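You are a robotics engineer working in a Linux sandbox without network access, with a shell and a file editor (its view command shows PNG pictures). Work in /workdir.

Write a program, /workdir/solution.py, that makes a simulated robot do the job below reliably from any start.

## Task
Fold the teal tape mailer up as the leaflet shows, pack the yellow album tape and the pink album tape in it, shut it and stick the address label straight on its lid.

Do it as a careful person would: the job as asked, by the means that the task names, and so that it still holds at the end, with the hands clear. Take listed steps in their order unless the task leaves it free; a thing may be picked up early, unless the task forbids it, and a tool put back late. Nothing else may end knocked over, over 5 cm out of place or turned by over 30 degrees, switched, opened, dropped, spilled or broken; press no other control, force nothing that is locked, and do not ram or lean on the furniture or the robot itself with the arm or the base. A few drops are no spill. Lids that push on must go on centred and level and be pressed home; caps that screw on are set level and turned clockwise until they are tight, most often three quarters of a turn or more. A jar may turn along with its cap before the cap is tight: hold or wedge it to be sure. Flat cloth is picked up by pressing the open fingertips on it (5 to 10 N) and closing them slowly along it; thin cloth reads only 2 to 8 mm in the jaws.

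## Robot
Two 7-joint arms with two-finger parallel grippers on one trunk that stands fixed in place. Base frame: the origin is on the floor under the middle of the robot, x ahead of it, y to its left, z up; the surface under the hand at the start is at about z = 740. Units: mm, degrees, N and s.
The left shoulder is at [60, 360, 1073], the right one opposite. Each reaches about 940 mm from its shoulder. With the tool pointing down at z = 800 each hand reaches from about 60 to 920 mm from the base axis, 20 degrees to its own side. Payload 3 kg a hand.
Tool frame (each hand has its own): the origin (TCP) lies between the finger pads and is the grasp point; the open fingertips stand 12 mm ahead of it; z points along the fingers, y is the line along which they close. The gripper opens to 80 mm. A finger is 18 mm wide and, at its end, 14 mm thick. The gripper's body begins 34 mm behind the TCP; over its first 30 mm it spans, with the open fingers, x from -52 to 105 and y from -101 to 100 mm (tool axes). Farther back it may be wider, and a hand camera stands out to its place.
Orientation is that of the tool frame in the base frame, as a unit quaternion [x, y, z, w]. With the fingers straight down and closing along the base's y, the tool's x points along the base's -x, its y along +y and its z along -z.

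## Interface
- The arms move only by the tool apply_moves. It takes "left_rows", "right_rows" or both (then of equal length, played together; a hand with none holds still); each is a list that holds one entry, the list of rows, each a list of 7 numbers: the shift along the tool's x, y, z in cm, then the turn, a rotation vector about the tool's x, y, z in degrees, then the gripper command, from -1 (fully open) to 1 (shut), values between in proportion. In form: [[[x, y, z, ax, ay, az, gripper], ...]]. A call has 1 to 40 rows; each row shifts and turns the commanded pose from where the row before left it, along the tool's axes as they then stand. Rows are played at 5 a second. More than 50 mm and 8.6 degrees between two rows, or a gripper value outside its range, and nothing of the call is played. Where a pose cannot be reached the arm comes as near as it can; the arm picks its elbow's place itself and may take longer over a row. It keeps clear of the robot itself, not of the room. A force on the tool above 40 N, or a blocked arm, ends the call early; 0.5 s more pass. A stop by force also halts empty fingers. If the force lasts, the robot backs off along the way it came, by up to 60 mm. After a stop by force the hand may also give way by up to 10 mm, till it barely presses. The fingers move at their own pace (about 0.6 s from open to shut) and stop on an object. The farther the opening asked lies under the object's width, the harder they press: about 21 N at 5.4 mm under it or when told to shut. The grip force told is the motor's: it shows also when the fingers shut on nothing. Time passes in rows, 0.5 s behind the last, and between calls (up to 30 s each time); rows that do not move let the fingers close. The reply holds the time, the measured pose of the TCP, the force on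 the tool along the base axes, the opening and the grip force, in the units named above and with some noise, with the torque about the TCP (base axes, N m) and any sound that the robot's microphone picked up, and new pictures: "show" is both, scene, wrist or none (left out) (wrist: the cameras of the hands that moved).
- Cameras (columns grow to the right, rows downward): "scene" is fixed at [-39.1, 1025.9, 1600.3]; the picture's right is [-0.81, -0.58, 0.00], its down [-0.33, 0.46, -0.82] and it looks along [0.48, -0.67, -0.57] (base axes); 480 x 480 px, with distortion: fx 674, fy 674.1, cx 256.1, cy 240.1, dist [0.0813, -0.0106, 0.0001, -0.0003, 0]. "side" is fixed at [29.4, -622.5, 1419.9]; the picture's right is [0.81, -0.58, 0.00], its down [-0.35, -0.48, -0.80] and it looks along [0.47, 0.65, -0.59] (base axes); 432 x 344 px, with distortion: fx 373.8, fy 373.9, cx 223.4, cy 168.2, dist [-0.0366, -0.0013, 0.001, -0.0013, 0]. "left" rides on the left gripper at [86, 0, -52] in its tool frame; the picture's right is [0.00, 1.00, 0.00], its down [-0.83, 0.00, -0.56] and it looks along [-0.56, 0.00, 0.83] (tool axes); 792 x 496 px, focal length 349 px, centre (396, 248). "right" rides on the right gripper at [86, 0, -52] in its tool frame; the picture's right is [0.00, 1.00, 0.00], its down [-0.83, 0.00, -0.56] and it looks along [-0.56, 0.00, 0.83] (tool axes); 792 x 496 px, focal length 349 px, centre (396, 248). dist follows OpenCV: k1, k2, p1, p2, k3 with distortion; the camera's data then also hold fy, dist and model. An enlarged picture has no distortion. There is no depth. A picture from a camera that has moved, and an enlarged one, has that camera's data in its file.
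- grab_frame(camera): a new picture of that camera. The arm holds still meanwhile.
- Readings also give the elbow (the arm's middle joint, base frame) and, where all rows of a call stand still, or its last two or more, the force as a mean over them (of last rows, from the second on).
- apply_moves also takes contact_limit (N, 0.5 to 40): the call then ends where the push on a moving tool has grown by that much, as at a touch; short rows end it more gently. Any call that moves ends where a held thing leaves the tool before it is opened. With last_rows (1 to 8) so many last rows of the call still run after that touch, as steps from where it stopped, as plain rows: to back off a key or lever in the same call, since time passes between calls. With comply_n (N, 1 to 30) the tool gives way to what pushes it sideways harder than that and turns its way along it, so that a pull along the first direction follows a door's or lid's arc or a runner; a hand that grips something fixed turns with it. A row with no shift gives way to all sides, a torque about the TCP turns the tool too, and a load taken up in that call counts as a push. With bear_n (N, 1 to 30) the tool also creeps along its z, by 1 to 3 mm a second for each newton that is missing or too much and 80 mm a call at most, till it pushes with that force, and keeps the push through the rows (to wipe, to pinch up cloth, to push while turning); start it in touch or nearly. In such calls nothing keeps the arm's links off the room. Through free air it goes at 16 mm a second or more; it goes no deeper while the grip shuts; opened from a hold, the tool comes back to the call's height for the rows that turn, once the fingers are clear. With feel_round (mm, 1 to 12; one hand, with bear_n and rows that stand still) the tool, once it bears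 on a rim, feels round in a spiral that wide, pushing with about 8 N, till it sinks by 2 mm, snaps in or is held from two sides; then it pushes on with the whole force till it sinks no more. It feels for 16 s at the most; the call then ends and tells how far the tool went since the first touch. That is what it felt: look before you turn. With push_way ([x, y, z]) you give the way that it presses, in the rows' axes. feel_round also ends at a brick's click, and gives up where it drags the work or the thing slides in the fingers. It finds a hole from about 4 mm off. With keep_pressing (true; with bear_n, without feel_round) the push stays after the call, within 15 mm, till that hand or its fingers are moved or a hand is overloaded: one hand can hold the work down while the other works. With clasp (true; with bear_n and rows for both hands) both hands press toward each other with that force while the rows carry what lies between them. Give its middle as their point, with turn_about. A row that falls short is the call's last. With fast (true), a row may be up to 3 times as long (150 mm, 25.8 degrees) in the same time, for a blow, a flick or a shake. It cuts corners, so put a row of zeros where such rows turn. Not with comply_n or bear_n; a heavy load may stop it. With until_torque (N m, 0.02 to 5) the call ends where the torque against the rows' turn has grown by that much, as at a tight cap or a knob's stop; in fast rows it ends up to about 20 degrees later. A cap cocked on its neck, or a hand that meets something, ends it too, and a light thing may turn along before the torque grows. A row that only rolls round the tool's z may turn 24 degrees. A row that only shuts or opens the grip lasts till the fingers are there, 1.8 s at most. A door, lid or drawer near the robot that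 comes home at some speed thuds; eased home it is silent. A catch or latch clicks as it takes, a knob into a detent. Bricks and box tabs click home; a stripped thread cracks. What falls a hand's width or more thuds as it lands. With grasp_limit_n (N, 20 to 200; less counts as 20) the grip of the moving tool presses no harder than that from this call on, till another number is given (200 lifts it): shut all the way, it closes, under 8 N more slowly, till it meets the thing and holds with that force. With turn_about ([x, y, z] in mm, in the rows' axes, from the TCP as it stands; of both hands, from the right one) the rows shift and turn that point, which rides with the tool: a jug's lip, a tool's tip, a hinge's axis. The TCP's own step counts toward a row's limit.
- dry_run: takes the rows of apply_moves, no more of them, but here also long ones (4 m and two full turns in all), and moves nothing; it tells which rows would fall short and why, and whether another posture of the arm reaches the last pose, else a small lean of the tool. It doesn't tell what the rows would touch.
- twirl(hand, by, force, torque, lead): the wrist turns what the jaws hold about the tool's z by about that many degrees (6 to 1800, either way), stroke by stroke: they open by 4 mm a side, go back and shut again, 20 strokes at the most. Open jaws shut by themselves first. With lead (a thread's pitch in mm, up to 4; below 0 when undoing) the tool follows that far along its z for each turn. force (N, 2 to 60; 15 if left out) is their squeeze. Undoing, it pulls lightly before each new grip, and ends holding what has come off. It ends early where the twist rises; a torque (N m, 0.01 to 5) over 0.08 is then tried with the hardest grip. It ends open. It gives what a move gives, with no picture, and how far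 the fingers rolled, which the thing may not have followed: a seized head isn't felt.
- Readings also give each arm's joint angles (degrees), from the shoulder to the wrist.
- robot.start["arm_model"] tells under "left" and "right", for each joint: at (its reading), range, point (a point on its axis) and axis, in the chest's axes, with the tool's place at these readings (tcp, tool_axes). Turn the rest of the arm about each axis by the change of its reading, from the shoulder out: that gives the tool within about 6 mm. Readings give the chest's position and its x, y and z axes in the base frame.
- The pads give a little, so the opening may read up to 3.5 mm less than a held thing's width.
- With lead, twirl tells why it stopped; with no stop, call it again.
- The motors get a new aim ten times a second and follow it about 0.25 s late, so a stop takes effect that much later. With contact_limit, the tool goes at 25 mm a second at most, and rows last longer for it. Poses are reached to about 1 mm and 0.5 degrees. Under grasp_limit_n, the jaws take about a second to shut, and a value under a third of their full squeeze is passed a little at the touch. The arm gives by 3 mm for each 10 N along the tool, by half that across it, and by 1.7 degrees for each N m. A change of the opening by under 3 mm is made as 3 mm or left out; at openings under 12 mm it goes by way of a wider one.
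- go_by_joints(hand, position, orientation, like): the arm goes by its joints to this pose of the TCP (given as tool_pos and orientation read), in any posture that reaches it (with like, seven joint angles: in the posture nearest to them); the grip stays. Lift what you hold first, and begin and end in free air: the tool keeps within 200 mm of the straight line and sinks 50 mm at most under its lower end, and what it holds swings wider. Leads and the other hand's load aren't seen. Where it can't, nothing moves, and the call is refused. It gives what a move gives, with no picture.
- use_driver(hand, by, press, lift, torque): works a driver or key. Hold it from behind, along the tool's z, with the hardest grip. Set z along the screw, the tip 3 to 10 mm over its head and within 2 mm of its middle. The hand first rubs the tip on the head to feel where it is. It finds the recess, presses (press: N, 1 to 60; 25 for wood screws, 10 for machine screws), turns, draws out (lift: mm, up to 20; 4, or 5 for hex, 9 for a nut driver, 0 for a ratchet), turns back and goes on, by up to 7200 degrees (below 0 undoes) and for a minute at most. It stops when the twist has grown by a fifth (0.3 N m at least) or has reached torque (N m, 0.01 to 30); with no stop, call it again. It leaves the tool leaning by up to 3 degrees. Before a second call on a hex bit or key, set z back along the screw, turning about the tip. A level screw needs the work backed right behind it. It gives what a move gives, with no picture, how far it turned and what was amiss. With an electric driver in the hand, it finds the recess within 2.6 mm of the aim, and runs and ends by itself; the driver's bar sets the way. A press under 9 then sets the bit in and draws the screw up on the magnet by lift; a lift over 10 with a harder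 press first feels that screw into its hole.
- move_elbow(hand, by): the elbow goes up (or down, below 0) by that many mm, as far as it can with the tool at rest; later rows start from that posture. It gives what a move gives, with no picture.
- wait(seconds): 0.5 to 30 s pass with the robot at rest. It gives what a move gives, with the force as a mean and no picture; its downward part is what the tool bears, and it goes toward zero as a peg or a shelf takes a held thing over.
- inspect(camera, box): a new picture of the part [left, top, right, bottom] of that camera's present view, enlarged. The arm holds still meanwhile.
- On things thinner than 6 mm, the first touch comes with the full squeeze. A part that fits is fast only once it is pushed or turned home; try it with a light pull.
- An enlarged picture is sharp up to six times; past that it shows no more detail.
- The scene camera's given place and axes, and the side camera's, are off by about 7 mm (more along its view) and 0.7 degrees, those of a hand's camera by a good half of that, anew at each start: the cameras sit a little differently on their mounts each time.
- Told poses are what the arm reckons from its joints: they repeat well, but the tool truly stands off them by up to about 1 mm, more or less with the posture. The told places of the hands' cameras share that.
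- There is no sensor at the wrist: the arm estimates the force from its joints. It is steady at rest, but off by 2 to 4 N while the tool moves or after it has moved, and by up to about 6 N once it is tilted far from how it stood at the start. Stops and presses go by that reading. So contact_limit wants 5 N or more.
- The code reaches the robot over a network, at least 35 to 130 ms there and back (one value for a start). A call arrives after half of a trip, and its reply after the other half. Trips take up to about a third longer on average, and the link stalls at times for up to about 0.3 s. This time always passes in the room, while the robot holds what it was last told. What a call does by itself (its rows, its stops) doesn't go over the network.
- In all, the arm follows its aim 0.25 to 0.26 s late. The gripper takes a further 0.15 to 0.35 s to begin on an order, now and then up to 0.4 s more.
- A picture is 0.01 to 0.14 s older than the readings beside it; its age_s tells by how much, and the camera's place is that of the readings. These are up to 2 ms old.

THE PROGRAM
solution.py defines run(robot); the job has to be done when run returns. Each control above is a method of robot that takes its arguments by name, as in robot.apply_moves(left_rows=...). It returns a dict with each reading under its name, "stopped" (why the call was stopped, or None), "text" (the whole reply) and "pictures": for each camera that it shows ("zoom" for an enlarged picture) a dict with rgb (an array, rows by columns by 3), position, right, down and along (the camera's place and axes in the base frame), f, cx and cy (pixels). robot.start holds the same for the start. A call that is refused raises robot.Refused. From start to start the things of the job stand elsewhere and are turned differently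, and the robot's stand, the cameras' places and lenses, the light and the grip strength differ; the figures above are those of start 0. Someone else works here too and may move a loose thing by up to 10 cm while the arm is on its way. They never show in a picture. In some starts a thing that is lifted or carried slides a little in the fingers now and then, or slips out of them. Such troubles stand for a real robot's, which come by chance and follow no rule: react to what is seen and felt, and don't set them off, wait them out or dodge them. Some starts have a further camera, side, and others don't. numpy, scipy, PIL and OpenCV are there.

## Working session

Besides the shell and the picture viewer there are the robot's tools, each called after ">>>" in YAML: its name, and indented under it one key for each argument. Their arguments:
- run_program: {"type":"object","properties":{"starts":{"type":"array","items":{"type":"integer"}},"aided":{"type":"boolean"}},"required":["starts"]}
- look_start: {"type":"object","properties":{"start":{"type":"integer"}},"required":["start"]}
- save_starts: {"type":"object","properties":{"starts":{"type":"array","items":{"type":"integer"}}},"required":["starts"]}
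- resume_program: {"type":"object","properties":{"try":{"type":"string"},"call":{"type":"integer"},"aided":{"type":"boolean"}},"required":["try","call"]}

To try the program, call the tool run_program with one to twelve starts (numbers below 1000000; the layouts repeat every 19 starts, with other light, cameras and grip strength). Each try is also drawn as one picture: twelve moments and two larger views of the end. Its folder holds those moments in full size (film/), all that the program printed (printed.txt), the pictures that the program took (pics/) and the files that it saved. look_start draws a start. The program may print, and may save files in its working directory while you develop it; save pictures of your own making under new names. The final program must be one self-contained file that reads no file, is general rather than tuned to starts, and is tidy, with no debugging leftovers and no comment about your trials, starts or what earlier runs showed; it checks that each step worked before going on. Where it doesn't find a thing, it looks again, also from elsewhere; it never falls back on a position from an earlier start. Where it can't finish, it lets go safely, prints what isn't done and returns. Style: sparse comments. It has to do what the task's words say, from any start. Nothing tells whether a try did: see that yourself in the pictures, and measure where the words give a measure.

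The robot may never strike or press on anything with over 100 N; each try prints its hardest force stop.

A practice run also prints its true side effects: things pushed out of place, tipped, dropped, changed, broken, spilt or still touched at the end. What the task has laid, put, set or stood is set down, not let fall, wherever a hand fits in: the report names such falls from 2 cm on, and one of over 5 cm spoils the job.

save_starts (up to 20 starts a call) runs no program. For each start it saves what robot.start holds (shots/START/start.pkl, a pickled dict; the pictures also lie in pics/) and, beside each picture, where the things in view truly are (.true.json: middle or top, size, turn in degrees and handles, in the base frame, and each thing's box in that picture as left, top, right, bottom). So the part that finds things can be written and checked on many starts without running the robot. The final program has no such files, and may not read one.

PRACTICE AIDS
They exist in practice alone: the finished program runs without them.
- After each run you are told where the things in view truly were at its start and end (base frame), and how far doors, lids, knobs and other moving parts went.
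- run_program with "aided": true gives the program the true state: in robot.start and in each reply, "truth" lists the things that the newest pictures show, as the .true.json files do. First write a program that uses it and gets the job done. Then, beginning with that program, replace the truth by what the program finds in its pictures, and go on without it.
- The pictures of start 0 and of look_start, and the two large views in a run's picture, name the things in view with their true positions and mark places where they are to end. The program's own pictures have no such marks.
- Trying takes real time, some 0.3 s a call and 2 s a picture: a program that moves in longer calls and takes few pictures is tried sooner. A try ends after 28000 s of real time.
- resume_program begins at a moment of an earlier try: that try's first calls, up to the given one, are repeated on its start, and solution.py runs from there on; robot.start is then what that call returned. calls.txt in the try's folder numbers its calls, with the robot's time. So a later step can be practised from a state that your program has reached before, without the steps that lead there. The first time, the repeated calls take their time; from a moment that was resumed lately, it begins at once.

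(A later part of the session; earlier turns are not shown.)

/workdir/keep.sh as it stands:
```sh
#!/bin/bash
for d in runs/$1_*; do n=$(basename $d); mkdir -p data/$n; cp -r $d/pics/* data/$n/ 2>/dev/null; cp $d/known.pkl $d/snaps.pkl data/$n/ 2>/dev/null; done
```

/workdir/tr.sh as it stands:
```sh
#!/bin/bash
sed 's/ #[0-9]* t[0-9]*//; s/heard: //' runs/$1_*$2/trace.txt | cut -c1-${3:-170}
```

>>> run_program:
  starts: [181,182,183,184,185,186,187,188]
  aided: true

```text
start 181: the program crashed; ended at 144 s after 77 calls; force stops 0; side effects: order tape a was dropped, not set down; yellow album tape was let fall 7 cm into its place; picture: runs/115_start181/film.png
truly, at the start (base frame, mm): teal tape mailer middle [535.0, -75.0, 741.0], turned -73.0 degrees; yellow album tape middle [633.0, -379.0, 783.0], turned 94.0 degrees; teal tape mailer inside top [539.0, -74.0, 743.0], turned -73.0 degrees; pink album tape middle [563.0, -385.0, 783.0], turned 94.0 degrees; address label middle [546.0, 353.0, 815.0], turned -122.0 degrees; teal tape mailer left inner wall middle [482.0, 103.0, 741.0], turned to 0.0 degrees (shut 90.0, open 0.0); teal tape mailer left wall top middle [491.0, 71.0, 741.0], turned to 0.0 degrees (shut 90.0, open 0.0); teal tape mailer left back ear middle [586.0, 55.0, 741.0], turned to 0.0 degrees (shut 90.0, open 0.0); label feeder middle [578.0, 333.0, 777.0], turned -122.0 degrees; teal tape mailer left outer wall middle [501.0, 39.0, 741.0], turned to -0.0 degrees (shut 90.0, open 0.0); tape holder middle [598.0, -382.0, 751.0], turned 94.0 degrees; teal tape mailer left lid wing middle [672.0, 70.0, 741.0], turned to 0.0 degrees (shut 90.0, open 0.0); teal tape mailer right inner wall middle [589.0,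 -254.0, 741.0], turned to 0.0 degrees (shut 90.0, open 0.0); teal tape mailer right wall top middle [580.0, -222.0, 741.0], turned to 0.0 degrees (shut 90.0, open 0.0); teal tape mailer right front ear middle [485.0, -205.0, 741.0], turned to -0.0 degrees (shut 90.0, open 0.0); teal tape mailer right outer wall middle [570.0, -189.0, 741.0], turned to -0.0 degrees (shut 90.0, open 0.0)
truly, at the end (base frame, mm): teal tape mailer middle [524.0, -74.0, 741.0], turned -73.0 degrees; yellow album tape middle [704.0, -367.0, 750.0], turned 96.0 degrees; teal tape mailer inside top [528.0, -72.0, 743.0], turned -73.0 degrees; pink album tape middle [559.0, 60.0, 778.0], turned 90.0 degrees; address label middle [546.0, 353.0, 815.0], turned -122.0 degrees; teal tape mailer right front ear middle [474.0, -204.0, 742.0], turned to 0.0 degrees (shut 90.0, open 0.0); teal tape mailer left inner wall middle [470.0, 104.0, 742.0], turned to 0.0 degrees (shut 90.0, open 0.0); teal tape mailer left wall top middle [479.0, 73.0, 742.0], turned to -0.0 degrees (shut 90.0, open 0.0); label feeder middle [578.0, 333.0, 777.0], turned -122.0 degrees; teal tape mailer left outer wall middle [489.0, 40.0, 742.0], turned to 0.2 degrees (shut 90.0, open 0.0); teal tape mailer right wall top middle [569.0, -220.0, 742.0], turned to 0.0 degrees (shut 90.0, open 0.0); teal tape mailer right inner wall middle [579.0, -252.0, 742.0], turned to 0.0 degrees (shut 90.0, open 0.0); teal tape mailer front wall middle [441.0, -99.0, 742.0], turned to 0.1 degrees (shut 90.0, open 0.0); teal tape mailer right outer wall middle [559.0, -187.0, 742.0], turned to 0.1 degrees (shut 90.0, open 0.0); teal tape mailer left front ear middle [410.0, 6.0, 742.0], turned to 0.2 degrees (shut 90.0, open 0.0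); tape holder middle [577.0, -382.0, 751.0], turned 96.0 degrees
truly, parts that move: teal tape mailer left inner wall turns from 90 (shut) to 0 (open) degrees: 0 at the start, 0 to 0 on the way, 0 at the end; teal tape mailer left wall top turns from 90 (shut) to 0 (open) degrees: 0 at the start, 0 to 0 on the way, -0 at the end; teal tape mailer left back ear turns from 90 (shut) to 0 (open) degrees: 0 at the start, 0 to 0 on the way, -0 at the end; teal tape mailer left outer wall turns from 90 (shut) to 0 (open) degrees: -0 at the start, -0 to 0.2 on the way, 0.2 at the end; teal tape mailer left lid wing turns from 90 (shut) to 0 (open) degrees: 0 at the start, 0 to 0 on the way, 0 at the end; teal tape mailer right inner wall turns from 90 (shut) to 0 (open) degrees: 0 at the start, 0 to 0 on the way, 0 at the end; teal tape mailer right wall top turns from 90 (shut) to 0 (open) degrees: 0 at the start, 0 to 0 on the way, 0 at the end; teal tape mailer right front ear turns from 90 (shut) to 0 (open) degrees: -0 at the start, -0 to -0 on the way, 0 at the end
Trying again: the tape is not in the right hand.
Trying again: the tape is not in the right hand.
Trying again: the tape is not in the right hand.
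Traceback (most recent call last):
  File "solution.py", line 1401, in run
    try: experiment(j)
         ~~~~~~~~~~^^^
  File "solution.py", line 1473, in experiment
    j.pack(); print('OK')
    ~~~~~~^^
  File "solution.py", line 1031, in pack
    self.mark('packed')  #D
    ~~~~~~~~~^^^^^^^^^^
  File "solution.py", line 1360, in _mark
    pickle.dump(dict(n=self.robot.n,aim=self.arms.aim,goal=self.arms.goal,st=st,known=self.robot.known),open(f'ck_{name}.pkl','wb'))
    ~~~~~~~~~~~^^^^^^^^^^^^^^^^^^^^^^^^^^^^^^^^^^^^^^^^^^^^^^^^^^^^^^^^^^^^^^^^^^^^^^^^^^^^^^^^^^^^^^^^^^^^^^^^^^^^^^^^^^^^^^^^^^^^^
AttributeError: Can't get local object 'experiment.<locals>.<lambda>'

start 182: the program crashed; ended at 116 s after 54 calls; force stops 0; side effects: yellow album tape was let fall 2 cm into its place; picture: runs/115_start182/film.png
truly, at the start (base frame, mm): teal tape mailer middle [433.0, 53.0, 741.0], turned -90.0 degrees; yellow album tape middle [542.0, -268.0, 783.0], turned 139.0 degrees; teal tape mailer inside top [437.0, 53.0, 743.0], turned -90.0 degrees; pink album tape middle [496.0, -321.0, 783.0], turned 139.0 degrees; address label middle [489.0, 433.0, 815.0], turned -112.0 degrees; teal tape mailer right inner wall middle [433.0, -133.0, 741.0], turned to 0.0 degrees (shut 90.0, open 0.0); teal tape mailer right wall top middle [433.0, -100.0, 741.0], turned to 0.0 degrees (shut 90.0, open 0.0); teal tape mailer right back ear middle [519.0, -57.0, 741.0], turned to 0.0 degrees (shut 90.0, open 0.0); teal tape mailer right outer wall middle [433.0, -66.0, 741.0], turned to -0.0 degrees (shut 90.0, open 0.0); teal tape mailer left inner wall middle [434.0, 239.0, 741.0], turned to 0.0 degrees (shut 90.0, open 0.0); teal tape mailer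 left wall top middle [434.0, 206.0, 741.0], turned to 0.0 degrees (shut 90.0, open 0.0); teal tape mailer left back ear middle [519.0, 162.0, 741.0], turned to 0.0 degrees (shut 90.0, open 0.0); tape holder middle [519.0, -294.0, 751.0], turned 139.0 degrees; teal tape mailer left outer wall middle [434.0, 172.0, 741.0], turned to -0.0 degrees (shut 90.0, open 0.0); label feeder middle [524.0, 418.0, 777.0], turned -112.0 degrees; teal tape mailer right lid wing middle [606.0, -47.0, 741.0], turned to 0.0 degrees (shut 90.0, open 0.0)
truly, at the end (base frame, mm): teal tape mailer middle [433.0, 53.0, 742.0], turned -90.0 degrees; yellow album tape middle [529.0, 159.0, 778.0], turned -90.0 degrees; teal tape mailer inside top [437.0, 53.0, 743.0], turned -90.0 degrees; pink album tape middle [457.0, 147.0, 751.0], turned 90.0 degrees; address label middle [489.0, 433.0, 815.0], turned -112.0 degrees; teal tape mailer left inner wall middle [434.0, 239.0, 742.0], turned to -0.0 degrees (shut 90.0, open 0.0); teal tape mailer right inner wall middle [433.0, -133.0, 742.0], turned to 0.0 degrees (shut 90.0, open 0.0); teal tape mailer left wall top middle [434.0, 206.0, 742.0], turned to 0.0 degrees (shut 90.0, open 0.0); teal tape mailer right wall top middle [433.0, -100.0, 742.0], turned to 0.0 degrees (shut 90.0, open 0.0); label feeder middle [524.0, 418.0, 777.0], turned -112.0 degrees; teal tape mailer left outer wall middle [434.0, 172.0, 741.0], turned to 0.0 degrees (shut 90.0, open 0.0); teal tape mailer right outer wall middle [433.0, -66.0, 742.0], turned to 0.0 degrees (shut 90.0, open 0.0); teal tape mailer left front ear middle [348.0, 163.0, 742.0], turned to 0.0 degrees (shut 90.0, open 0.0); teal tape mailer right front ear middle [347.0, -57.0, 742.0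], turned to 0.0 degrees (shut 90.0, open 0.0); tape holder middle [519.0, -295.0, 751.0], turned 139.0 degrees; teal tape mailer left back ear middle [519.0, 162.0, 741.0], turned to 0.0 degrees (shut 90.0, open 0.0)
truly, parts that move: teal tape mailer right inner wall turns from 90 (shut) to 0 (open) degrees: 0 at the start, 0 to 0 on the way, 0 at the end; teal tape mailer right wall top turns from 90 (shut) to 0 (open) degrees: 0 at the start, 0 to 0 on the way, 0 at the end; teal tape mailer right back ear turns from 90 (shut) to 0 (open) degrees: 0 at the start, 0 to 0 on the way, 0 at the end; teal tape mailer right outer wall turns from 90 (shut) to 0 (open) degrees: -0 at the start, -0 to -0 on the way, 0 at the end; teal tape mailer left inner wall turns from 90 (shut) to 0 (open) degrees: 0 at the start, 0 to 0 on the way, -0 at the end; teal tape mailer left wall top turns from 90 (shut) to 0 (open) degrees: 0 at the start, 0 to 0 on the way, 0 at the end; teal tape mailer left back ear turns from 90 (shut) to 0 (open) degrees: 0 at the start, 0 to 0 on the way, 0 at the end; teal tape mailer left outer wall turns from 90 (shut) to 0 (open) degrees: -0 at the start, -0 to -0 on the way, 0 at the end
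Trying again: the tape is not in the right hand.
Traceback (most recent call last):
  File "solution.py", line 1401, in run
    try: experiment(j)
         ~~~~~~~~~~^^^
  File "solution.py", line 1473, in experiment
    j.pack(); print('OK')
    ~~~~~~^^
  File "solution.py", line 1031, in pack
    self.mark('packed')  #D
    ~~~~~~~~~^^^^^^^^^^
  File "solution.py", line 1360, in _mark
    pickle.dump(dict(n=self.robot.n,aim=self.arms.aim,goal=self.arms.goal,st=st,known=self.robot.known),open(f'ck_{name}.pkl','wb'))
    ~~~~~~~~~~~^^^^^^^^^^^^^^^^^^^^^^^^^^^^^^^^^^^^^^^^^^^^^^^^^^^^^^^^^^^^^^^^^^^^^^^^^^^^^^^^^^^^^^^^^^^^^^^^^^^^^^^^^^^^^^^^^^^^^
AttributeError: Can't get local object 'experiment.<locals>.<lambda>'

start 183: the program crashed; ended at 107 s after 54 calls; force stops 0; side effects: none; picture: runs/115_start183/film.png
truly, at the start (base frame, mm): teal tape mailer middle [551.0, 123.0, 741.0], turned -100.0 degrees; yellow album tape middle [571.0, -224.0, 783.0], turned -109.0 degrees; teal tape mailer inside top [554.0, 123.0, 743.0], turned -100.0 degrees; pink album tape middle [637.0, -247.0, 783.0], turned -109.0 degrees; address label middle [545.0, 454.0, 815.0], turned -82.0 degrees; tape holder middle [604.0, -236.0, 751.0], turned -109.0 degrees; teal tape mailer right inner wall middle [518.0, -60.0, 741.0], turned to 0.0 degrees (shut 90.0, open 0.0); pickup leaflet middle [826.0, -270.0, 873.0], turned 90.0 degrees; teal tape mailer right back ear middle [615.0, 0.0, 741.0], turned to 0.0 degrees (shut 90.0, open 0.0); teal tape mailer right wall top middle [524.0, -27.0, 741.0], turned to 0.0 degrees (shut 90.0, open 0.0); power tube middle [635.0, -407.0, 794.0], turned -90.0 degrees; teal tape mailer right lid wing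 middle [703.0, -5.0, 741.0], turned to 0.0 degrees (shut 90.0, open 0.0); teal tape mailer right outer wall middle [530.0, 6.0, 741.0], turned to -0.0 degrees (shut 90.0, open 0.0); preamp tube middle [570.0, -407.0, 780.0], turned -90.0 degrees; teal tape mailer left front ear middle [486.0, 247.0, 741.0], turned to -0.0 degrees (shut 90.0, open 0.0); teal tape mailer left outer wall middle [571.0, 240.0, 741.0], turned to -0.0 degrees (shut 90.0, open 0.0)
truly, at the end (base frame, mm): teal tape mailer middle [547.0, 124.0, 741.0], turned -99.0 degrees; yellow album tape middle [562.0, 209.0, 778.0], turned 90.0 degrees; teal tape mailer inside top [551.0, 123.0, 743.0], turned -99.0 degrees; pink album tape middle [471.0, 203.0, 751.0], turned -94.0 degrees; address label middle [545.0, 454.0, 815.0], turned -82.0 degrees; teal tape mailer left front ear middle [481.0, 246.0, 742.0], turned to 0.0 degrees (shut 90.0, open 0.0); teal tape mailer right inner wall middle [517.0, -60.0, 742.0], turned to 0.0 degrees (shut 90.0, open 0.0); teal tape mailer right wall top middle [522.0, -27.0, 742.0], turned to 0.0 degrees (shut 90.0, open 0.0); label feeder middle [583.0, 459.0, 777.0], turned -82.0 degrees; teal tape mailer right front ear middle [445.0, 30.0, 742.0], turned to 0.0 degrees (shut 90.0, open 0.0); teal tape mailer left inner wall middle [578.0, 308.0, 742.0], turned to 0.0 degrees (shut 90.0, open 0.0); teal tape mailer left wall top middle [572.0, 275.0, 741.0], turned to 0.0 degrees (shut 90.0, open 0.0); teal tape mailer right outer wall middle [528.0, 7.0, 742.0], turned to 0.0 degrees (shut 90.0, open 0.0); teal tape mailer left outer wall middle [567.0, 241.0, 741.0], turned to 0.0 degrees (shut 90.0, open 0.0); teal tape mailer front wall middle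 [462.0, 138.0, 741.0], turned to -0.0 degrees (shut 90.0, open 0.0); tape holder middle [604.0, -236.0, 751.0], turned -109.0 degrees
truly, parts that move: teal tape mailer right inner wall turns from 90 (shut) to 0 (open) degrees: 0 at the start, 0 to 0 on the way, 0 at the end; teal tape mailer right back ear turns from 90 (shut) to 0 (open) degrees: 0 at the start, 0 to 0 on the way, 0 at the end; teal tape mailer right wall top turns from 90 (shut) to 0 (open) degrees: 0 at the start, 0 to 0 on the way, 0 at the end; teal tape mailer right lid wing turns from 90 (shut) to 0 (open) degrees: 0 at the start, 0 to 0 on the way, 0 at the end; teal tape mailer right outer wall turns from 90 (shut) to 0 (open) degrees: -0 at the start, -0 to -0 on the way, 0 at the end; teal tape mailer left front ear turns from 90 (shut) to 0 (open) degrees: -0 at the start, -0 to -0 on the way, 0 at the end; teal tape mailer left outer wall turns from 90 (shut) to 0 (open) degrees: -0 at the start, -0 to -0 on the way, 0 at the end; teal tape mailer left wall top turns from 90 (shut) to 0 (open) degrees: 0 at the start, 0 to 0 on the way, 0 at the end
Trying again: the tape is not in the right hand.
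Traceback (most recent call last):
  File "solution.py", line 1401, in run
    try: experiment(j)
         ~~~~~~~~~~^^^
  File "solution.py", line 1473, in experiment
    j.pack(); print('OK')
    ~~~~~~^^
  File "solution.py", line 1031, in pack
    self.mark('packed')  #D
    ~~~~~~~~~^^^^^^^^^^
  File "solution.py", line 1360, in _mark
    pickle.dump(dict(n=self.robot.n,aim=self.arms.aim,goal=self.arms.goal,st=st,known=self.robot.known),open(f'ck_{name}.pkl','wb'))
    ~~~~~~~~~~~^^^^^^^^^^^^^^^^^^^^^^^^^^^^^^^^^^^^^^^^^^^^^^^^^^^^^^^^^^^^^^^^^^^^^^^^^^^^^^^^^^^^^^^^^^^^^^^^^^^^^^^^^^^^^^^^^^^^^
AttributeError: Can't get local object 'experiment.<locals>.<lambda>'

start 184: the program ran to its end; ended at 182 s after 91 calls; force stops 0; side effects: none; picture: runs/115_start184/film.png
truly, at the start (base frame, mm): teal tape mailer middle [436.0, 10.0, 741.0], turned -91.0 degrees; yellow album tape middle [579.0, -417.0, 783.0], turned 18.0 degrees; teal tape mailer inside top [440.0, 10.0, 743.0], turned -91.0 degrees; pink album tape middle [557.0, -350.0, 783.0], turned 18.0 degrees; address label middle [460.0, 348.0, 815.0], turned -95.0 degrees; teal tape mailer left lid wing middle [611.0, 106.0, 741.0], turned to 0.0 degrees (shut 90.0, open 0.0); label feeder middle [497.0, 344.0, 777.0], turned -95.0 degrees; mailer leaflet middle [759.0, 382.0, 873.0], turned -83.0 degrees; teal tape mailer left back ear middle [523.0, 118.0, 741.0], turned to 0.0 degrees (shut 90.0, open 0.0); teal tape mailer left inner wall middle [439.0, 196.0, 741.0], turned to 0.0 degrees (shut 90.0, open 0.0); teal tape mailer left wall top middle [438.0, 162.0, 741.0], turned to 0.0 degrees (shut 90.0, open 0.0); teal tape mailer left outer wall middle [438.0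, 129.0, 741.0], turned to -0.0 degrees (shut 90.0, open 0.0); teal tape mailer lid middle [608.0, 7.0, 741.0], turned to -0.0 degrees (shut 90.0, open 0.0); preamp tube middle [520.0, -507.0, 780.0], turned -90.0 degrees; tape holder middle [568.0, -384.0, 751.0], turned 18.0 degrees; power tube middle [585.0, -507.0, 794.0], turned -90.0 degrees
truly, at the end (base frame, mm): teal tape mailer middle [436.0, 10.0, 741.0], turned -91.0 degrees; yellow album tape middle [586.0, -427.0, 770.0], turned 20.0 degrees; teal tape mailer inside top [440.0, 10.0, 743.0], turned -91.0 degrees; pink album tape middle [471.0, 109.0, 778.0], turned 90.0 degrees; address label middle [460.0, 348.0, 815.0], turned -95.0 degrees; label feeder middle [497.0, 344.0, 777.0], turned -95.0 degrees; teal tape mailer right inner wall middle [433.0, -176.0, 741.0], turned to -0.0 degrees (shut 90.0, open 0.0); teal tape mailer left inner wall middle [439.0, 196.0, 742.0], turned to -0.0 degrees (shut 90.0, open 0.0); teal tape mailer left wall top middle [438.0, 162.0, 741.0], turned to 0.0 degrees (shut 90.0, open 0.0); teal tape mailer right wall top middle [433.0, -143.0, 741.0], turned to -0.0 degrees (shut 90.0, open 0.0); teal tape mailer left outer wall middle [438.0, 129.0, 741.0], turned to -0.0 degrees (shut 90.0, open 0.0); teal tape mailer right outer wall middle [434.0, -109.0, 741.0], turned to -0.0 degrees (shut 90.0, open 0.0); teal tape mailer left front ear middle [352.0, 121.0, 741.0], turned to 0.0 degrees (shut 90.0, open 0.0); teal tape mailer right front ear middle [348.0, -99.0, 742.0], turned to -0.0 degrees (shut 90.0, open 0.0); teal tape mailer right back ear middle [520.0, -102.0, 741.0], turned to 0.0 degrees (shut 90.0, open 0.0); teal tape mailer left back ear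 middle [523.0, 118.0, 741.0], turned to 0.0 degrees (shut 90.0, open 0.0)
truly, parts that move: teal tape mailer left lid wing turns from 90 (shut) to 0 (open) degrees: 0 at the start, 0 to 0 on the way, 0 at the end; teal tape mailer left back ear turns from 90 (shut) to 0 (open) degrees: 0 at the start, 0 to 0 on the way, 0 at the end; teal tape mailer left inner wall turns from 90 (shut) to 0 (open) degrees: 0 at the start, 0 to 0 on the way, -0 at the end; teal tape mailer left wall top turns from 90 (shut) to 0 (open) degrees: 0 at the start, 0 to 0 on the way, 0 at the end; teal tape mailer left outer wall turns from 90 (shut) to 0 (open) degrees: -0 at the start, -0 to -0 on the way, -0 at the end; teal tape mailer lid turns from 90 (shut) to 0 (open) degrees: -0 at the start, -0 to -0 on the way, -0 at the end; teal tape mailer right inner wall turns from 90 (shut) to 0 (open) degrees: 0 at the start, 0 to 0 on the way, -0 at the end; teal tape mailer right wall top turns from 90 (shut) to 0 (open) degrees: 0 at the start, 0 to 0 on the way, -0 at the end
Trying again: the tape is not in the right hand.
Trying again: the tape is not in the right hand.
Trying again: the tape is not in the right hand.
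Trying again: the tape is not in the right hand.
FAILED the tape is not in the right hand
fail t174 L(-45,195,324.9) F(0,2,1) w79.9 R(110,-484,52.1) F(-0,0,3) w0.0 box(-4,-37,1) y-1 t0 ~P(31,62,38)y90t90

start 185: the program ran to its end; ended at 91 s after 48 calls; force stops 4, the hardest at 48 N; side effects: order tape a was dropped, not set down; yellow album tape was let fall 7 cm into its place; picture: runs/115_start185/film.png
truly, at the start (base frame, mm): teal tape mailer middle [408.0, -47.0, 741.0], turned -116.0 degrees; yellow album tape middle [348.0, -454.0, 783.0], turned -178.0 degrees; teal tape mailer inside top [411.0, -49.0, 743.0], turned -116.0 degrees; pink album tape middle [351.0, -524.0, 783.0], turned -178.0 degrees; address label middle [405.0, 247.0, 815.0], turned -102.0 degrees; teal tape mailer left outer wall middle [460.0, 59.0, 741.0], turned to -0.0 degrees (shut 90.0, open 0.0); teal tape mailer left wall top middle [475.0, 90.0, 741.0], turned to 0.0 degrees (shut 90.0, open 0.0); teal tape mailer left back ear middle [533.0, 13.0, 741.0], turned to 0.0 degrees (shut 90.0, open 0.0); teal tape mailer left inner wall middle [490.0, 120.0, 741.0], turned to 0.0 degrees (shut 90.0, open 0.0); teal tape mailer left front ear middle [379.0, 89.0, 741.0], turned to -0.0 degrees (shut 90.0, open 0.0); teal tape mailer back wall middle [486.0, -86.0, 741.0], turned to -0.0 degrees (shut 90.0, open 0.0); teal tape mailer left lid wing middle [607.0, -35.0, 741.0], turned to 0.0 degrees (shut 90.0, open 0.0); label feeder middle [442.0, 239.0, 777.0], turned -102.0 degrees; teal tape mailer front wall middle [330.0, -9.0, 741.0], turned to 0.0 degrees (shut 90.0, open 0.0); teal tape mailer lid middle [563.0, -124.0, 741.0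], turned to -0.0 degrees (shut 90.0, open 0.0); power tube middle [485.0, -607.0, 794.0], turned -90.0 degrees
truly, at the end (base frame, mm): teal tape mailer middle [408.0, -47.0, 741.0], turned -116.0 degrees; yellow album tape middle [349.0, -481.0, 783.0], turned -178.0 degrees; teal tape mailer inside top [411.0, -49.0, 743.0], turned -116.0 degrees; pink album tape middle [451.0, 14.0, 778.0], turned -90.0 degrees; address label middle [405.0, 247.0, 815.0], turned -102.0 degrees; teal tape mailer left outer wall middle [460.0, 59.0, 741.0], turned to -0.0 degrees (shut 90.0, open 0.0); teal tape mailer left wall top middle [475.0, 90.0, 742.0], turned to 0.1 degrees (shut 90.0, open 0.0); teal tape mailer left back ear middle [533.0, 13.0, 742.0], turned to 0.0 degrees (shut 90.0, open 0.0); teal tape mailer left front ear middle [379.0, 89.0, 742.0], turned to 0.0 degrees (shut 90.0, open 0.0); teal tape mailer back wall middle [486.0, -86.0, 741.0], turned to 0.0 degrees (shut 90.0, open 0.0); teal tape mailer left inner wall middle [490.0, 120.0, 742.0], turned to 0.0 degrees (shut 90.0, open 0.0); teal tape mailer front wall middle [330.0, -9.0, 742.0], turned to 0.0 degrees (shut 90.0, open 0.0); teal tape mailer left lid wing middle [607.0, -35.0, 742.0], turned to 0.0 degrees (shut 90.0, open 0.0); teal tape mailer lid middle [563.0, -123.0, 742.0], turned to 0.0 degrees (shut 90.0, open 0.0); teal tape mailer right outer wall middle [355.0, -154.0, 741.0], turned to -0.0 degrees (shut 90.0, open 0.0); teal tape mailer right back ear middle [436.0, -184.0, 741.0], turned to 0.0 degrees (shut 90.0, open 0.0)
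truly, parts that move: teal tape mailer left outer wall turns from 90 (shut) to 0 (open) degrees: -0 at the start, -0 to -0 on the way, -0 at the end; teal tape mailer left wall top turns from 90 (shut) to 0 (open) degrees: 0 at the start, 0 to 0.1 on the way, 0.1 at the end; teal tape mailer left back ear turns from 90 (shut) to 0 (open) degrees: 0 at the start, 0 to 0 on the way, 0 at the end; teal tape mailer left inner wall turns from 90 (shut) to 0 (open) degrees: 0 at the start, 0 to 0 on the way, 0 at the end; teal tape mailer left front ear turns from 90 (shut) to 0 (open) degrees: -0 at the start, -0 to -0 on the way, 0 at the end; teal tape mailer back wall turns from 90 (shut) to 0 (open) degrees: -0 at the start, -0 to -0 on the way, 0 at the end; teal tape mailer left lid wing turns from 90 (shut) to 0 (open) degrees: 0 at the start, 0 to 0 on the way, 0 at the end; teal tape mailer front wall turns from 90 (shut) to 0 (open) degrees: 0 at the start, 0 to 0 on the way, 0 at the end
Trying again: the tape is not in the right hand.
Trying again: the tape is not in the right hand.
FAILED a hand did not get to its place
fail t84 L(-26,179,325.3) F(0,1,-1) w80.0 R(29,58,75.8) F(-2,-0,-2) w49.9 box(-13,-2,1) y-26 t0 ~P(30,59,38)y-90t90

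start 186: the program ran to its end; ended at 74 s after 38 calls; force stops 0; side effects: order tape a was dropped, not set down; yellow album tape was let fall 5 cm into its place; picture: runs/115_start186/film.png
truly, at the start (base frame, mm): teal tape mailer middle [386.0, -57.0, 741.0], turned -97.0 degrees; yellow album tape middle [417.0, -445.0, 783.0], turned 135.0 degrees; teal tape mailer inside top [390.0, -57.0, 743.0], turned -97.0 degrees; pink album tape middle [367.0, -494.0, 783.0], turned 135.0 degrees; address label middle [274.0, 281.0, 815.0], turned -69.0 degrees; blue pole magnet middle [765.0, 28.0, 759.0], turned 90.0 degrees; blue pole magnet middle [765.0, 55.0, 759.0], turned 90.0 degrees; red pole magnet middle [765.0, 1.0, 759.0], turned 90.0 degrees; red pole magnet middle [765.0, 82.0, 759.0], turned 90.0 degrees; tape holder middle [392.0, -470.0, 751.0], turned 135.0 degrees; blue pole magnet middle [765.0, 109.0, 759.0], turned 90.0 degrees; blue pole magnet middle [805.0, 28.0, 759.0], turned 90.0 degrees; red pole magnet middle [805.0, 55.0, 759.0], turned 90.0 degrees; pickup leaflet middle [626.0, -470.0, 873.0], turned 90.0 degrees; red pole magnet middle [805.0, 1.0, 759.0], turned 90.0 degrees; magnet block middle [785.0, 55.0, 748.0], turned 90.0 degrees
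truly, at the end (base frame, mm): teal tape mailer middle [386.0, -57.0, 741.0], turned -97.0 degrees; yellow album tape middle [388.0, -453.0, 770.0], turned 134.0 degrees; teal tape mailer inside top [390.0, -57.0, 743.0], turned -97.0 degrees; pink album tape middle [395.0, 28.0, 778.0], turned 90.0 degrees; address label middle [274.0, 281.0, 815.0], turned -69.0 degrees; teal tape mailer left outer wall middle [401.0, 61.0, 741.0], turned to -0.0 degrees (shut 90.0, open 0.0); teal tape mailer left wall top middle [405.0, 95.0, 742.0], turned to 0.6 degrees (shut 90.0, open 0.0); teal tape mailer left front ear middle [315.0, 63.0, 742.0], turned to 0.0 degrees (shut 90.0, open 0.0); teal tape mailer left inner wall middle [409.0, 128.0, 742.0], turned to 0.0 degrees (shut 90.0, open 0.0); teal tape mailer left back ear middle [485.0, 42.0, 742.0], turned to 0.0 degrees (shut 90.0, open 0.0); teal tape mailer front wall middle [300.0, -46.0, 742.0], turned to 0.0 degrees (shut 90.0, open 0.0); teal tape mailer back wall middle [473.0, -67.0, 741.0], turned to -0.0 degrees (shut 90.0, open 0.0); teal tape mailer left lid wing middle [570.0, 21.0, 742.0], turned to 0.0 degrees (shut 90.0, open 0.0); teal tape mailer lid middle [558.0, -78.0, 742.0], turned to 0.0 degrees (shut 90.0, open 0.0); teal tape mailer right outer wall middle [372.0, -175.0, 741.0], turned to -0.0 degrees (shut 90.0, open 0.0); teal tape mailer right front ear middle [288.0, -155.0, 742.0], turned to -0.0 degrees (shut 90.0, open 0.0)
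truly, parts that move: teal tape mailer right inner wall turns from 90 (shut) to 0 (open) degrees: 0 at the start, 0 to 0 on the way, 0 at the end; teal tape mailer right wall top turns from 90 (shut) to 0 (open) degrees: 0 at the start, 0 to 0 on the way, 0 at the end; teal tape mailer right outer wall turns from 90 (shut) to 0 (open) degrees: -0 at the start, -0 to -0 on the way, -0 at the end; teal tape mailer right back ear turns from 90 (shut) to 0 (open) degrees: 0 at the start, 0 to 0 on the way, 0 at the end; teal tape mailer left inner wall turns from 90 (shut) to 0 (open) degrees: 0 at the start, 0 to 0 on the way, 0 at the end; teal tape mailer right front ear turns from 90 (shut) to 0 (open) degrees: -0 at the start, -0 to -0 on the way, -0 at the end; teal tape mailer left wall top turns from 90 (shut) to 0 (open) degrees: 0 at the start, 0 to 0.6 on the way, 0.6 at the end; teal tape mailer right lid wing turns from 90 (shut) to 0 (open) degrees: 0 at the start, 0 to 0 on the way, 0 at the end
Trying again: the tape is not in the right hand.
Trying again: a hand did not get to its place.
FAILED a hand did not get to its place
fail t71 L(24,142,324.9) F(1,1,-1) w80.0 R(13,31,114.0) F(0,0,-0) w65.8 box(15,-57,1) y-7 t0 ~P(24,28,38)y90t90

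start 187: the program ran to its end; ended at 75 s after 38 calls; force stops 0; side effects: order tape a was dropped, not set down; yellow album tape was let fall 9 cm into its place; picture: runs/115_start187/film.png
truly, at the start (base frame, mm): teal tape mailer middle [447.0, 59.0, 741.0], turned -82.0 degrees; yellow album tape middle [433.0, -266.0, 783.0], turned 82.0 degrees; teal tape mailer inside top [451.0, 59.0, 743.0], turned -82.0 degrees; pink album tape middle [364.0, -256.0, 783.0], turned 82.0 degrees; address label middle [343.0, 410.0, 815.0], turned -93.0 degrees; teal tape mailer left inner wall middle [422.0, 243.0, 741.0], turned to 0.0 degrees (shut 90.0, open 0.0); teal tape mailer left wall top middle [426.0, 210.0, 741.0], turned to 0.0 degrees (shut 90.0, open 0.0); teal tape mailer left back ear middle [517.0, 179.0, 741.0], turned to 0.0 degrees (shut 90.0, open 0.0); label feeder middle [380.0, 408.0, 777.0], turned -93.0 degrees; teal tape mailer left outer wall middle [431.0, 177.0, 741.0], turned to -0.0 degrees (shut 90.0, open 0.0); mailer leaflet middle [661.0, 434.0, 873.0], turned -87.0 degrees; teal tape mailer left lid wing middle [605.0, 181.0, 741.0], turned to 0.0 degrees (shut 90.0, open 0.0); teal tape mailer left front ear middle [347.0, 156.0, 741.0], turned to -0.0 degrees (shut 90.0, open 0.0); teal tape mailer back wall middle [533.0, 70.0, 741.0], turned to -0.0 degrees (shut 90.0, open 0.0); teal tape mailer right inner wall middle [472.0, -126.0, 741.0], turned to 0.0 degrees (shut 90.0, open 0.0); pickup leaflet middle [676.0, -320.0, 873.0], turned 90.0 degrees
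truly, at the end (base frame, mm): teal tape mailer middle [447.0, 59.0, 741.0], turned -82.0 degrees; yellow album tape middle [524.0, -299.0, 748.0], turned 73.0 degrees; teal tape mailer inside top [451.0, 59.0, 743.0], turned -82.0 degrees; pink album tape middle [458.0, 144.0, 778.0], turned 90.0 degrees; address label middle [343.0, 410.0, 815.0], turned -93.0 degrees; teal tape mailer left outer wall middle [431.0, 177.0, 741.0], turned to -0.0 degrees (shut 90.0, open 0.0); teal tape mailer left back ear middle [517.0, 179.0, 742.0], turned to 0.0 degrees (shut 90.0, open 0.0); teal tape mailer left wall top middle [426.0, 210.0, 742.0], turned to 0.1 degrees (shut 90.0, open 0.0); teal tape mailer back wall middle [533.0, 70.0, 742.0], turned to 0.0 degrees (shut 90.0, open 0.0); teal tape mailer left inner wall middle [422.0, 243.0, 742.0], turned to -0.0 degrees (shut 90.0, open 0.0); teal tape mailer left front ear middle [347.0, 156.0, 742.0], turned to 0.0 degrees (shut 90.0, open 0.0); teal tape mailer front wall middle [361.0, 47.0, 742.0], turned to 0.0 degrees (shut 90.0, open 0.0); teal tape mailer left lid wing middle [605.0, 181.0, 742.0], turned to 0.0 degrees (shut 90.0, open 0.0); teal tape mailer lid middle [618.0, 82.0, 742.0], turned to -0.0 degrees (shut 90.0, open 0.0); teal tape mailer right outer wall middle [463.0, -59.0, 742.0], turned to -0.0 degrees (shut 90.0, open 0.0); teal tape mailer right back ear middle [546.0, -39.0, 742.0], turned to 0.0 degrees (shut 90.0, open 0.0)
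truly, parts that move: teal tape mailer left inner wall turns from 90 (shut) to 0 (open) degrees: 0 at the start, 0 to 0 on the way, -0 at the end; teal tape mailer left wall top turns from 90 (shut) to 0 (open) degrees: 0 at the start, 0 to 0.1 on the way, 0.1 at the end; teal tape mailer left back ear turns from 90 (shut) to 0 (open) degrees: 0 at the start, 0 to 0 on the way, 0 at the end; teal tape mailer left outer wall turns from 90 (shut) to 0 (open) degrees: -0 at the start, -0 to -0 on the way, -0 at the end; teal tape mailer left lid wing turns from 90 (shut) to 0 (open) degrees: 0 at the start, 0 to 0 on the way, 0 at the end; teal tape mailer left front ear turns from 90 (shut) to 0 (open) degrees: -0 at the start, -0 to -0 on the way, 0 at the end; teal tape mailer back wall turns from 90 (shut) to 0 (open) degrees: -0 at the start, -0 to -0 on the way, 0 at the end; teal tape mailer right inner wall turns from 90 (shut) to 0 (open) degrees: 0 at the start, 0 to 0 on the way, 0 at the end
Trying again: the tape is not in the right hand.
Trying again: a hand did not get to its place.
FAILED a hand did not get to its place
fail t72 L(-31,195,325.0) F(-0,0,-2) w80.1 R(30,59,117.6) F(0,-1,-1) w65.5 box(21,-24,1) y8 t0 ~P(32,61,38)y90t90

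start 188: the program ran to its end; ended at 84 s after 49 calls; force stops 0; side effects: order tape a was dropped, not set down; yellow album tape was let fall 6 cm into its place; picture: runs/115_start188/film.png
truly, at the start (base frame, mm): teal tape mailer middle [496.0, 36.0, 741.0], turned -82.0 degrees; yellow album tape middle [452.0, -258.0, 783.0], turned -153.0 degrees; teal tape mailer inside top [500.0, 36.0, 743.0], turned -82.0 degrees; pink album tape middle [484.0, -320.0, 783.0], turned -153.0 degrees; address label middle [428.0, 400.0, 815.0], turned -96.0 degrees; pickup leaflet middle [726.0, -320.0, 873.0], turned 90.0 degrees; mailer leaflet middle [708.0, 422.0, 873.0], turned -85.0 degrees; teal tape mailer left lid wing middle [654.0, 158.0, 741.0], turned to 0.0 degrees (shut 90.0, open 0.0); teal tape mailer left back ear middle [566.0, 156.0, 741.0], turned to 0.0 degrees (shut 90.0, open 0.0); power tube middle [535.0, -457.0, 794.0], turned -90.0 degrees; tape holder middle [468.0, -289.0, 751.0], turned -153.0 degrees; teal tape mailer right inner wall middle [521.0, -149.0, 741.0], turned to 0.0 degrees (shut 90.0, open 0.0); teal tape mailer left inner wall middle [471.0, 220.0, 741.0], turned to 0.0 degrees (shut 90.0, open 0.0); teal tape mailer left wall top middle [476.0, 187.0, 741.0], turned to 0.0 degrees (shut 90.0, open 0.0); label feeder middle [466.0, 396.0, 777.0], turned -96.0 degrees; red pole magnet middle [865.0, 232.0, 759.0], turned 90.0 degrees
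truly, at the end (base frame, mm): teal tape mailer middle [496.0, 36.0, 742.0], turned -82.0 degrees; yellow album tape middle [404.0, -168.0, 748.0], turned -154.0 degrees; teal tape mailer inside top [500.0, 36.0, 743.0], turned -82.0 degrees; pink album tape middle [463.0, -297.0, 783.0], turned -152.0 degrees; address label middle [428.0, 400.0, 815.0], turned -96.0 degrees; label feeder middle [466.0, 396.0, 777.0], turned -96.0 degrees; tape holder middle [447.0, -266.0, 751.0], turned -154.0 degrees; teal tape mailer right front ear middle [426.0, -84.0, 742.0], turned to -0.0 degrees (shut 90.0, open 0.0); teal tape mailer left inner wall middle [471.0, 220.0, 742.0], turned to -0.0 degrees (shut 90.0, open 0.0); teal tape mailer right inner wall middle [521.0, -149.0, 742.0], turned to 0.0 degrees (shut 90.0, open 0.0); teal tape mailer right wall top middle [516.0, -116.0, 742.0], turned to -0.0 degrees (shut 90.0, open 0.0); teal tape mailer left wall top middle [476.0, 187.0, 742.0], turned to -0.0 degrees (shut 90.0, open 0.0); teal tape mailer right outer wall middle [512.0, -82.0, 742.0], turned to -0.0 degrees (shut 90.0, open 0.0); teal tape mailer left front ear middle [396.0, 134.0, 741.0], turned to 0.0 degrees (shut 90.0, open 0.0); teal tape mailer left outer wall middle [480.0, 154.0, 742.0], turned to -0.0 degrees (shut 90.0, open 0.0); teal tape mailer front wall middle [410.0, 24.0, 742.0], turned to 0.0 degrees (shut 90.0, open 0.0)
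truly, parts that move: teal tape mailer left lid wing turns from 90 (shut) to 0 (open) degrees: 0 at the start, 0 to 0 on the way, 0 at the end; teal tape mailer left back ear turns from 90 (shut) to 0 (open) degrees: 0 at the start, 0 to 0 on the way, 0 at the end; teal tape mailer right inner wall turns from 90 (shut) to 0 (open) degrees: 0 at the start, 0 to 0 on the way, 0 at the end; teal tape mailer left inner wall turns from 90 (shut) to 0 (open) degrees: 0 at the start, 0 to 0 on the way, -0 at the end; teal tape mailer left wall top turns from 90 (shut) to 0 (open) degrees: 0 at the start, 0 to 0 on the way, -0 at the end; teal tape mailer right wall top turns from 90 (shut) to 0 (open) degrees: 0 at the start, 0 to 0 on the way, -0 at the end; teal tape mailer left front ear turns from 90 (shut) to 0 (open) degrees: -0 at the start, -0 to -0 on the way, 0 at the end; teal tape mailer left outer wall turns from 90 (shut) to 0 (open) degrees: -0 at the start, -0 to -0 on the way, -0 at the end
Trying again: the tape is not in the right hand.
Trying again: the tape is not in the right hand.
FAILED the tape is not in the right hand
fail t76 L(-45,195,324.8) F(-1,1,-0) w79.9 R(-59,-319,22.2) F(1,1,2) w0.0 box(56,-67,2) y8 t0
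```

```bash
cd /workdir && ./keep.sh 115; for s in 181 182 183 184 185 186 187 188; do echo "=== $s"; ./tr.sh 115 $s 150 | grep -vE '> loose|> the mat|^tape|^picked|^passed' | sed 's/ L(-[^R]*R(/ R(/; s/ F(.*//' | head -24; done
```

```text
=== 181
  > the holder with the tapes 0.98 (591,-382,95) err(0.3,6.8,0.8)
  > close tapes 0.86 0.66 (586,-389,96) err(-6.6,12.6,2.0)
again: the tape is not in the right hand R(112,-378,150.1)
  > change 0.74 (613,-360,90)
TRUE [('y', [3, -120, 10], 0, 177), ('p', [1, 29, 43], 178, 90)] [ 20. -30.   0.]
  > the holder with the tapes 1.00 (585,-383,96)
  > close tapes 0.86 0.84 (580,-390,94)
LAID 1
  > change 0.09 (382,108,96)
TRUE [('y', [8, -126, 10], 2, 177), ('p', [446, 48, 38], 176, 90)] None
TRUE [('y', [8, -126, 10], 2, 177), ('p', [446, 48, 38], 176, 90)]
SEEN True [-6. 17. 12.]
  ! 43 stopped in row 3 (right hand): the force on the tool changed by as much as was asked; the 
again: the tape is not in the right hand R(94,-428,8.8)
  > change 0.42 (382,36,84)
TRUE [('y', [8, -126, 10], 2, 177), ('p', [446, 48, 38], 176, 90)] [432. 168.   0.]
TRUE [('y', [8, -126, 10], 2, 177), ('p', [446, 48, 38], 176, 90)]
SEEN True [474. 175.   7.]
again: the tape is not in the right hand R(-102,40,2.1)
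  > change 0.76 (490,54,90)
TRUE [('y', [8, -126, 10], 2, 177), ('p', [448, 58, 38], 176, 90)] [442.  59.   0.]
TRUE [('y', [8, -126, 10], 2, 177), ('p', [448, 58, 38], 176, 90)]
SEEN False [442.  61.  36.]
LAID 2
=== 182
  > the holder with the tapes 1.00 (523,-291,-41) err(-0.5,-5.2,-0.0)
  > close tapes 0.93 0.64 (520,-296,-41) err(-1.6,0.3,0.0)
again: the tape is not in the right hand R(67,-356,150.1)
  > change 0.78 (552,-254,102)
TRUE [('y', [-7, 39, 30], 146, 0), ('p', [-1, -35, 43], 0, 90)] [-2. 52.  0.]
  > the holder with the tapes 1.00 (519,-295,-41)
  > close tapes 0.94 0.92 (520,-298,-41)
LAID 1
  > change 0.08 (587,189,90)
TRUE [('y', [-8, 41, 30], 146, 0), ('p', [-328, 301, 38], 132, 90)] None
TRUE [('y', [-8, 41, 30], 146, 0), ('p', [-328, 301, 38], 132, 90)]
SEEN True [-11.  40.  33.]
LAID 2
=== 183
  > the holder with the tapes 0.98 (594,-232,71) err(-0.4,-10.8,0.4)
  > close tapes 0.84 0.64 (599,-239,71) err(4.7,-3.5,0.3)
again: the tape is not in the right hand R(95,-366,149.8)
  > change 0.76 (609,-207,72)
TRUE [('y', [21, 5, 30], 0, 0), ('p', [0, -39, 43], 0, 90)] [28.  1.  0.]
  > the holder with the tapes 1.00 (601,-234,71)
  > close tapes 0.26 0.94 (601,-240,71)
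LAID 1
  > change 0.21 (388,248,84)
TRUE [('y', [22, 8, 30], 0, 0), ('p', [383, 233, 38], 19, 90)] None
TRUE [('y', [22, 8, 30], 0, 0), ('p', [383, 233, 38], 19, 90)]
SEEN True [13. 11. 30.]
LAID 2
=== 184
  > the holder with the tapes 0.85 (565,-382,18) err(-1.9,2.1,0.3)
  > close tapes 1.08 0.66 (568,-383,18) err(0.0,0.6,0.3)
again: the tape is not in the right hand R(102,-464,150.1)
  > change 0.45 (551,-396,12)
TRUE [('y', [3, 14, 43], 2, 64), ('p', [2, 41, 44], 0, 76)] [-18.  -7.   0.]
  > the holder with the tapes 1.00 (566,-384,18)
  > close tapes 0.93 0.78 (569,-386,20)
again: the tape is not in the right hand R(117,-401,78.3)
  > the holder with the tapes 1.00 (567,-386,20)
  > close tapes 0.91 0.94 (564,-382,18)
LAID 1
  > change 0.14 (533,-395,54)
TRUE [('y', [5, -50, 30], 2, 0), ('p', [65, 495, 38], 72, 90)] None
TRUE [('y', [5, -50, 30], 2, 0), ('p', [65, 495, 38], 72, 90)]
SEEN True [  4. -48.  28.]
  ! 55 stopped in row 2 (right hand): the force on the tool changed by as much as was asked; the 
again: the tape is not in the right hand R(110,-485,51.8)
  > change 0.24 (557,-431,156)
TRUE [('y', [5, -50, 30], 2, 0), ('p', [65, 495, 38], 72, 90)] None
TRUE [('y', [5, -50, 30], 2, 0), ('p', [65, 495, 38], 72, 90)]
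SEEN True [  4. -48.  29.]
  ! 70 stopped in row 2 (right hand): the force on the tool changed by as much as was asked; the 
again: the tape is not in the right hand R(109,-485,52.0)
  > change 0.19 (539,-383,30)
=== 185
  > the holder with the tapes 0.99 (347,-488,2) err(2.7,-1.2,0.2)
  > close tapes 1.01 0.94 (346,-488,2) err(3.2,-0.7,0.4)
again: the tape is not in the right hand R(-76,-408,149.8)
  > change 0.51 (336,-513,42)
TRUE [('y', [5, -15, 42], 0, 60), ('p', [2, -43, 44], 0, 76)] [-12. -24.   0.]
  > the holder with the tapes 1.00 (347,-488,2)
  > close tapes 0.76 0.82 (343,-486,2)
  ! 30 stopped in row 9 (right hand): the force on the tool passed its limit at 44 N (the reading
  ! 31 stopped in row 5 (right hand): the force on the tool passed its limit at 48 N (the reading
again: the tape is not in the right hand R(-71,-473,77.7)
  > the holder with the tapes 1.00 (347,-485,2)
  > close tapes 0.72 0.98 (347,-490,2)
  ! 41 stopped in row 9 (right hand): the force on the tool passed its limit at 42 N (the reading
  ! 42 stopped in row 5 (right hand): the force on the tool passed its limit at 47 N (the reading
  ! 45 right hand short row 15 (row 15: the arm would meet the other arm; short by 29.0 mm and 0.0 degrees)
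again: a hand did not get to its place R(29,58,75.8)
fail R(29,58,75.8)
  ! 46 stopped in row 2 (right hand): the force on the tool changed by as much as was asked; the 
  ! 48 right hand short row 1 (row 1: the arm would meet the other arm; short by 22.0 mm and 0.0 degrees)
=== 186
  > the holder with the tapes 0.99 (392,-469,-45) err(0.3,-1.0,-0.5)
  > close tapes 0.90 0.96 (393,-469,-45) err(-0.3,-1.2,-0.2)
again: the tape is not in the right hand L(24,142,324.8)
  > change 0.51 (394,-450,138)
TRUE [('y', [-14, 8, 30], 179, 0), ('p', [0, -38, 43], 179, 90)] [-12.  14.   0.]
  > the holder with the tapes 1.00 (393,-468,-45)
  > close tapes -0.18 0.98 (393,-470,-46)
  ! 33 right hand short row 8 (row 8: the arm would meet the other arm; short by 19.0 mm and 3.0 degrees)
again: a hand did not get to its place L(24,142,324.9)
  ! 34 stopped in row 3 (right hand): the force on the tool changed by as much as was asked; the 
  ! 36 right hand short row 2 (row 2: the arm would meet the other arm; short by 7.0 mm and 0.0 degrees)
fail L(24,142,324.9)
  ! 37 right hand short row 6 (row 6: the arm would meet the other arm; short by 9.0 mm and 0.0 degrees)
  ! 38 right hand short row 1 (row 1: the arm would meet the other arm; short by 18.0 mm and 0.0 degrees)
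=== 187
  > the holder with the tapes 0.99 (403,-260,82) err(1.6,-4.7,-0.1)
  > close tapes 1.03 0.96 (397,-255,82) err(5.8,1.9,-0.0)
again: the tape is not in the right hand R(4,-347,149.7)
  > change 0.72 (471,-268,78)
TRUE [('y', [-22, -132, 8], 171, 180), ('p', [-1, 33, 43], 179, 90)] [  2. -75.   0.]
  > the holder with the tapes 1.00 (397,-259,82)
  > close tapes 1.14 0.96 (396,-266,82)
  ! 33 right hand short row 16 (row 16: the arm would meet the other arm; short by 25.0 mm and 0.0 degrees)
again: a hand did not get to its place R(30,58,111.9)
  ! 34 stopped in row 3 (right hand): the force on the tool changed by as much as was asked; the 
  ! 36 right hand short row 3 (row 3: the arm would meet the other arm; short by 22.0 mm and 0.0 degrees)
fail R(30,59,117.6)
  ! 37 right hand short row 6 (row 6: the arm would meet the other arm; short by 10.0 mm and 0.0 degrees)
  ! 38 right hand short row 1 (row 1: the arm would meet the other arm; short by 24.0 mm and 0.0 degrees)
=== 188
  > the holder with the tapes 1.00 (466,-287,27) err(0.4,-2.6,0.2)
  > close tapes 0.99 0.96 (466,-287,27) err(0.9,-2.6,0.3)
again: the tape is not in the right hand R(10,-359,149.7)
  > change 0.77 (423,-206,36)
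TRUE [('y', [-1, 90, 19], 5, 161), ('p', [0, -37, 43], 0, 90)] [-1. 92.  0.]
TRUE [('y', [-1, 90, 19], 5, 161), ('p', [0, -37, 43], 0, 90)]
SEEN True [-2. 91. 10.]
  ! 30 stopped in row 3 (right hand): the force on the tool changed by as much as was asked; the 
again: the tape is not in the right hand R(16,-289,21.9)
  > change 0.79 (411,-194,36)
TRUE [('y', [-5, 108, 10], 12, 178), ('p', [0, -37, 43], 0, 90)] [ -6. 108.   0.]
TRUE [('y', [-5, 108, 10], 12, 178), ('p', [0, -37, 43], 0, 90)]
SEEN True [ -5. 110.   9.]
  ! 43 stopped in row 3 (right hand): the force on the tool changed by as much as was asked; the 
again: the tape is not in the right hand R(-59,-319,22.2)
fail R(-59,-319,22.2)
```

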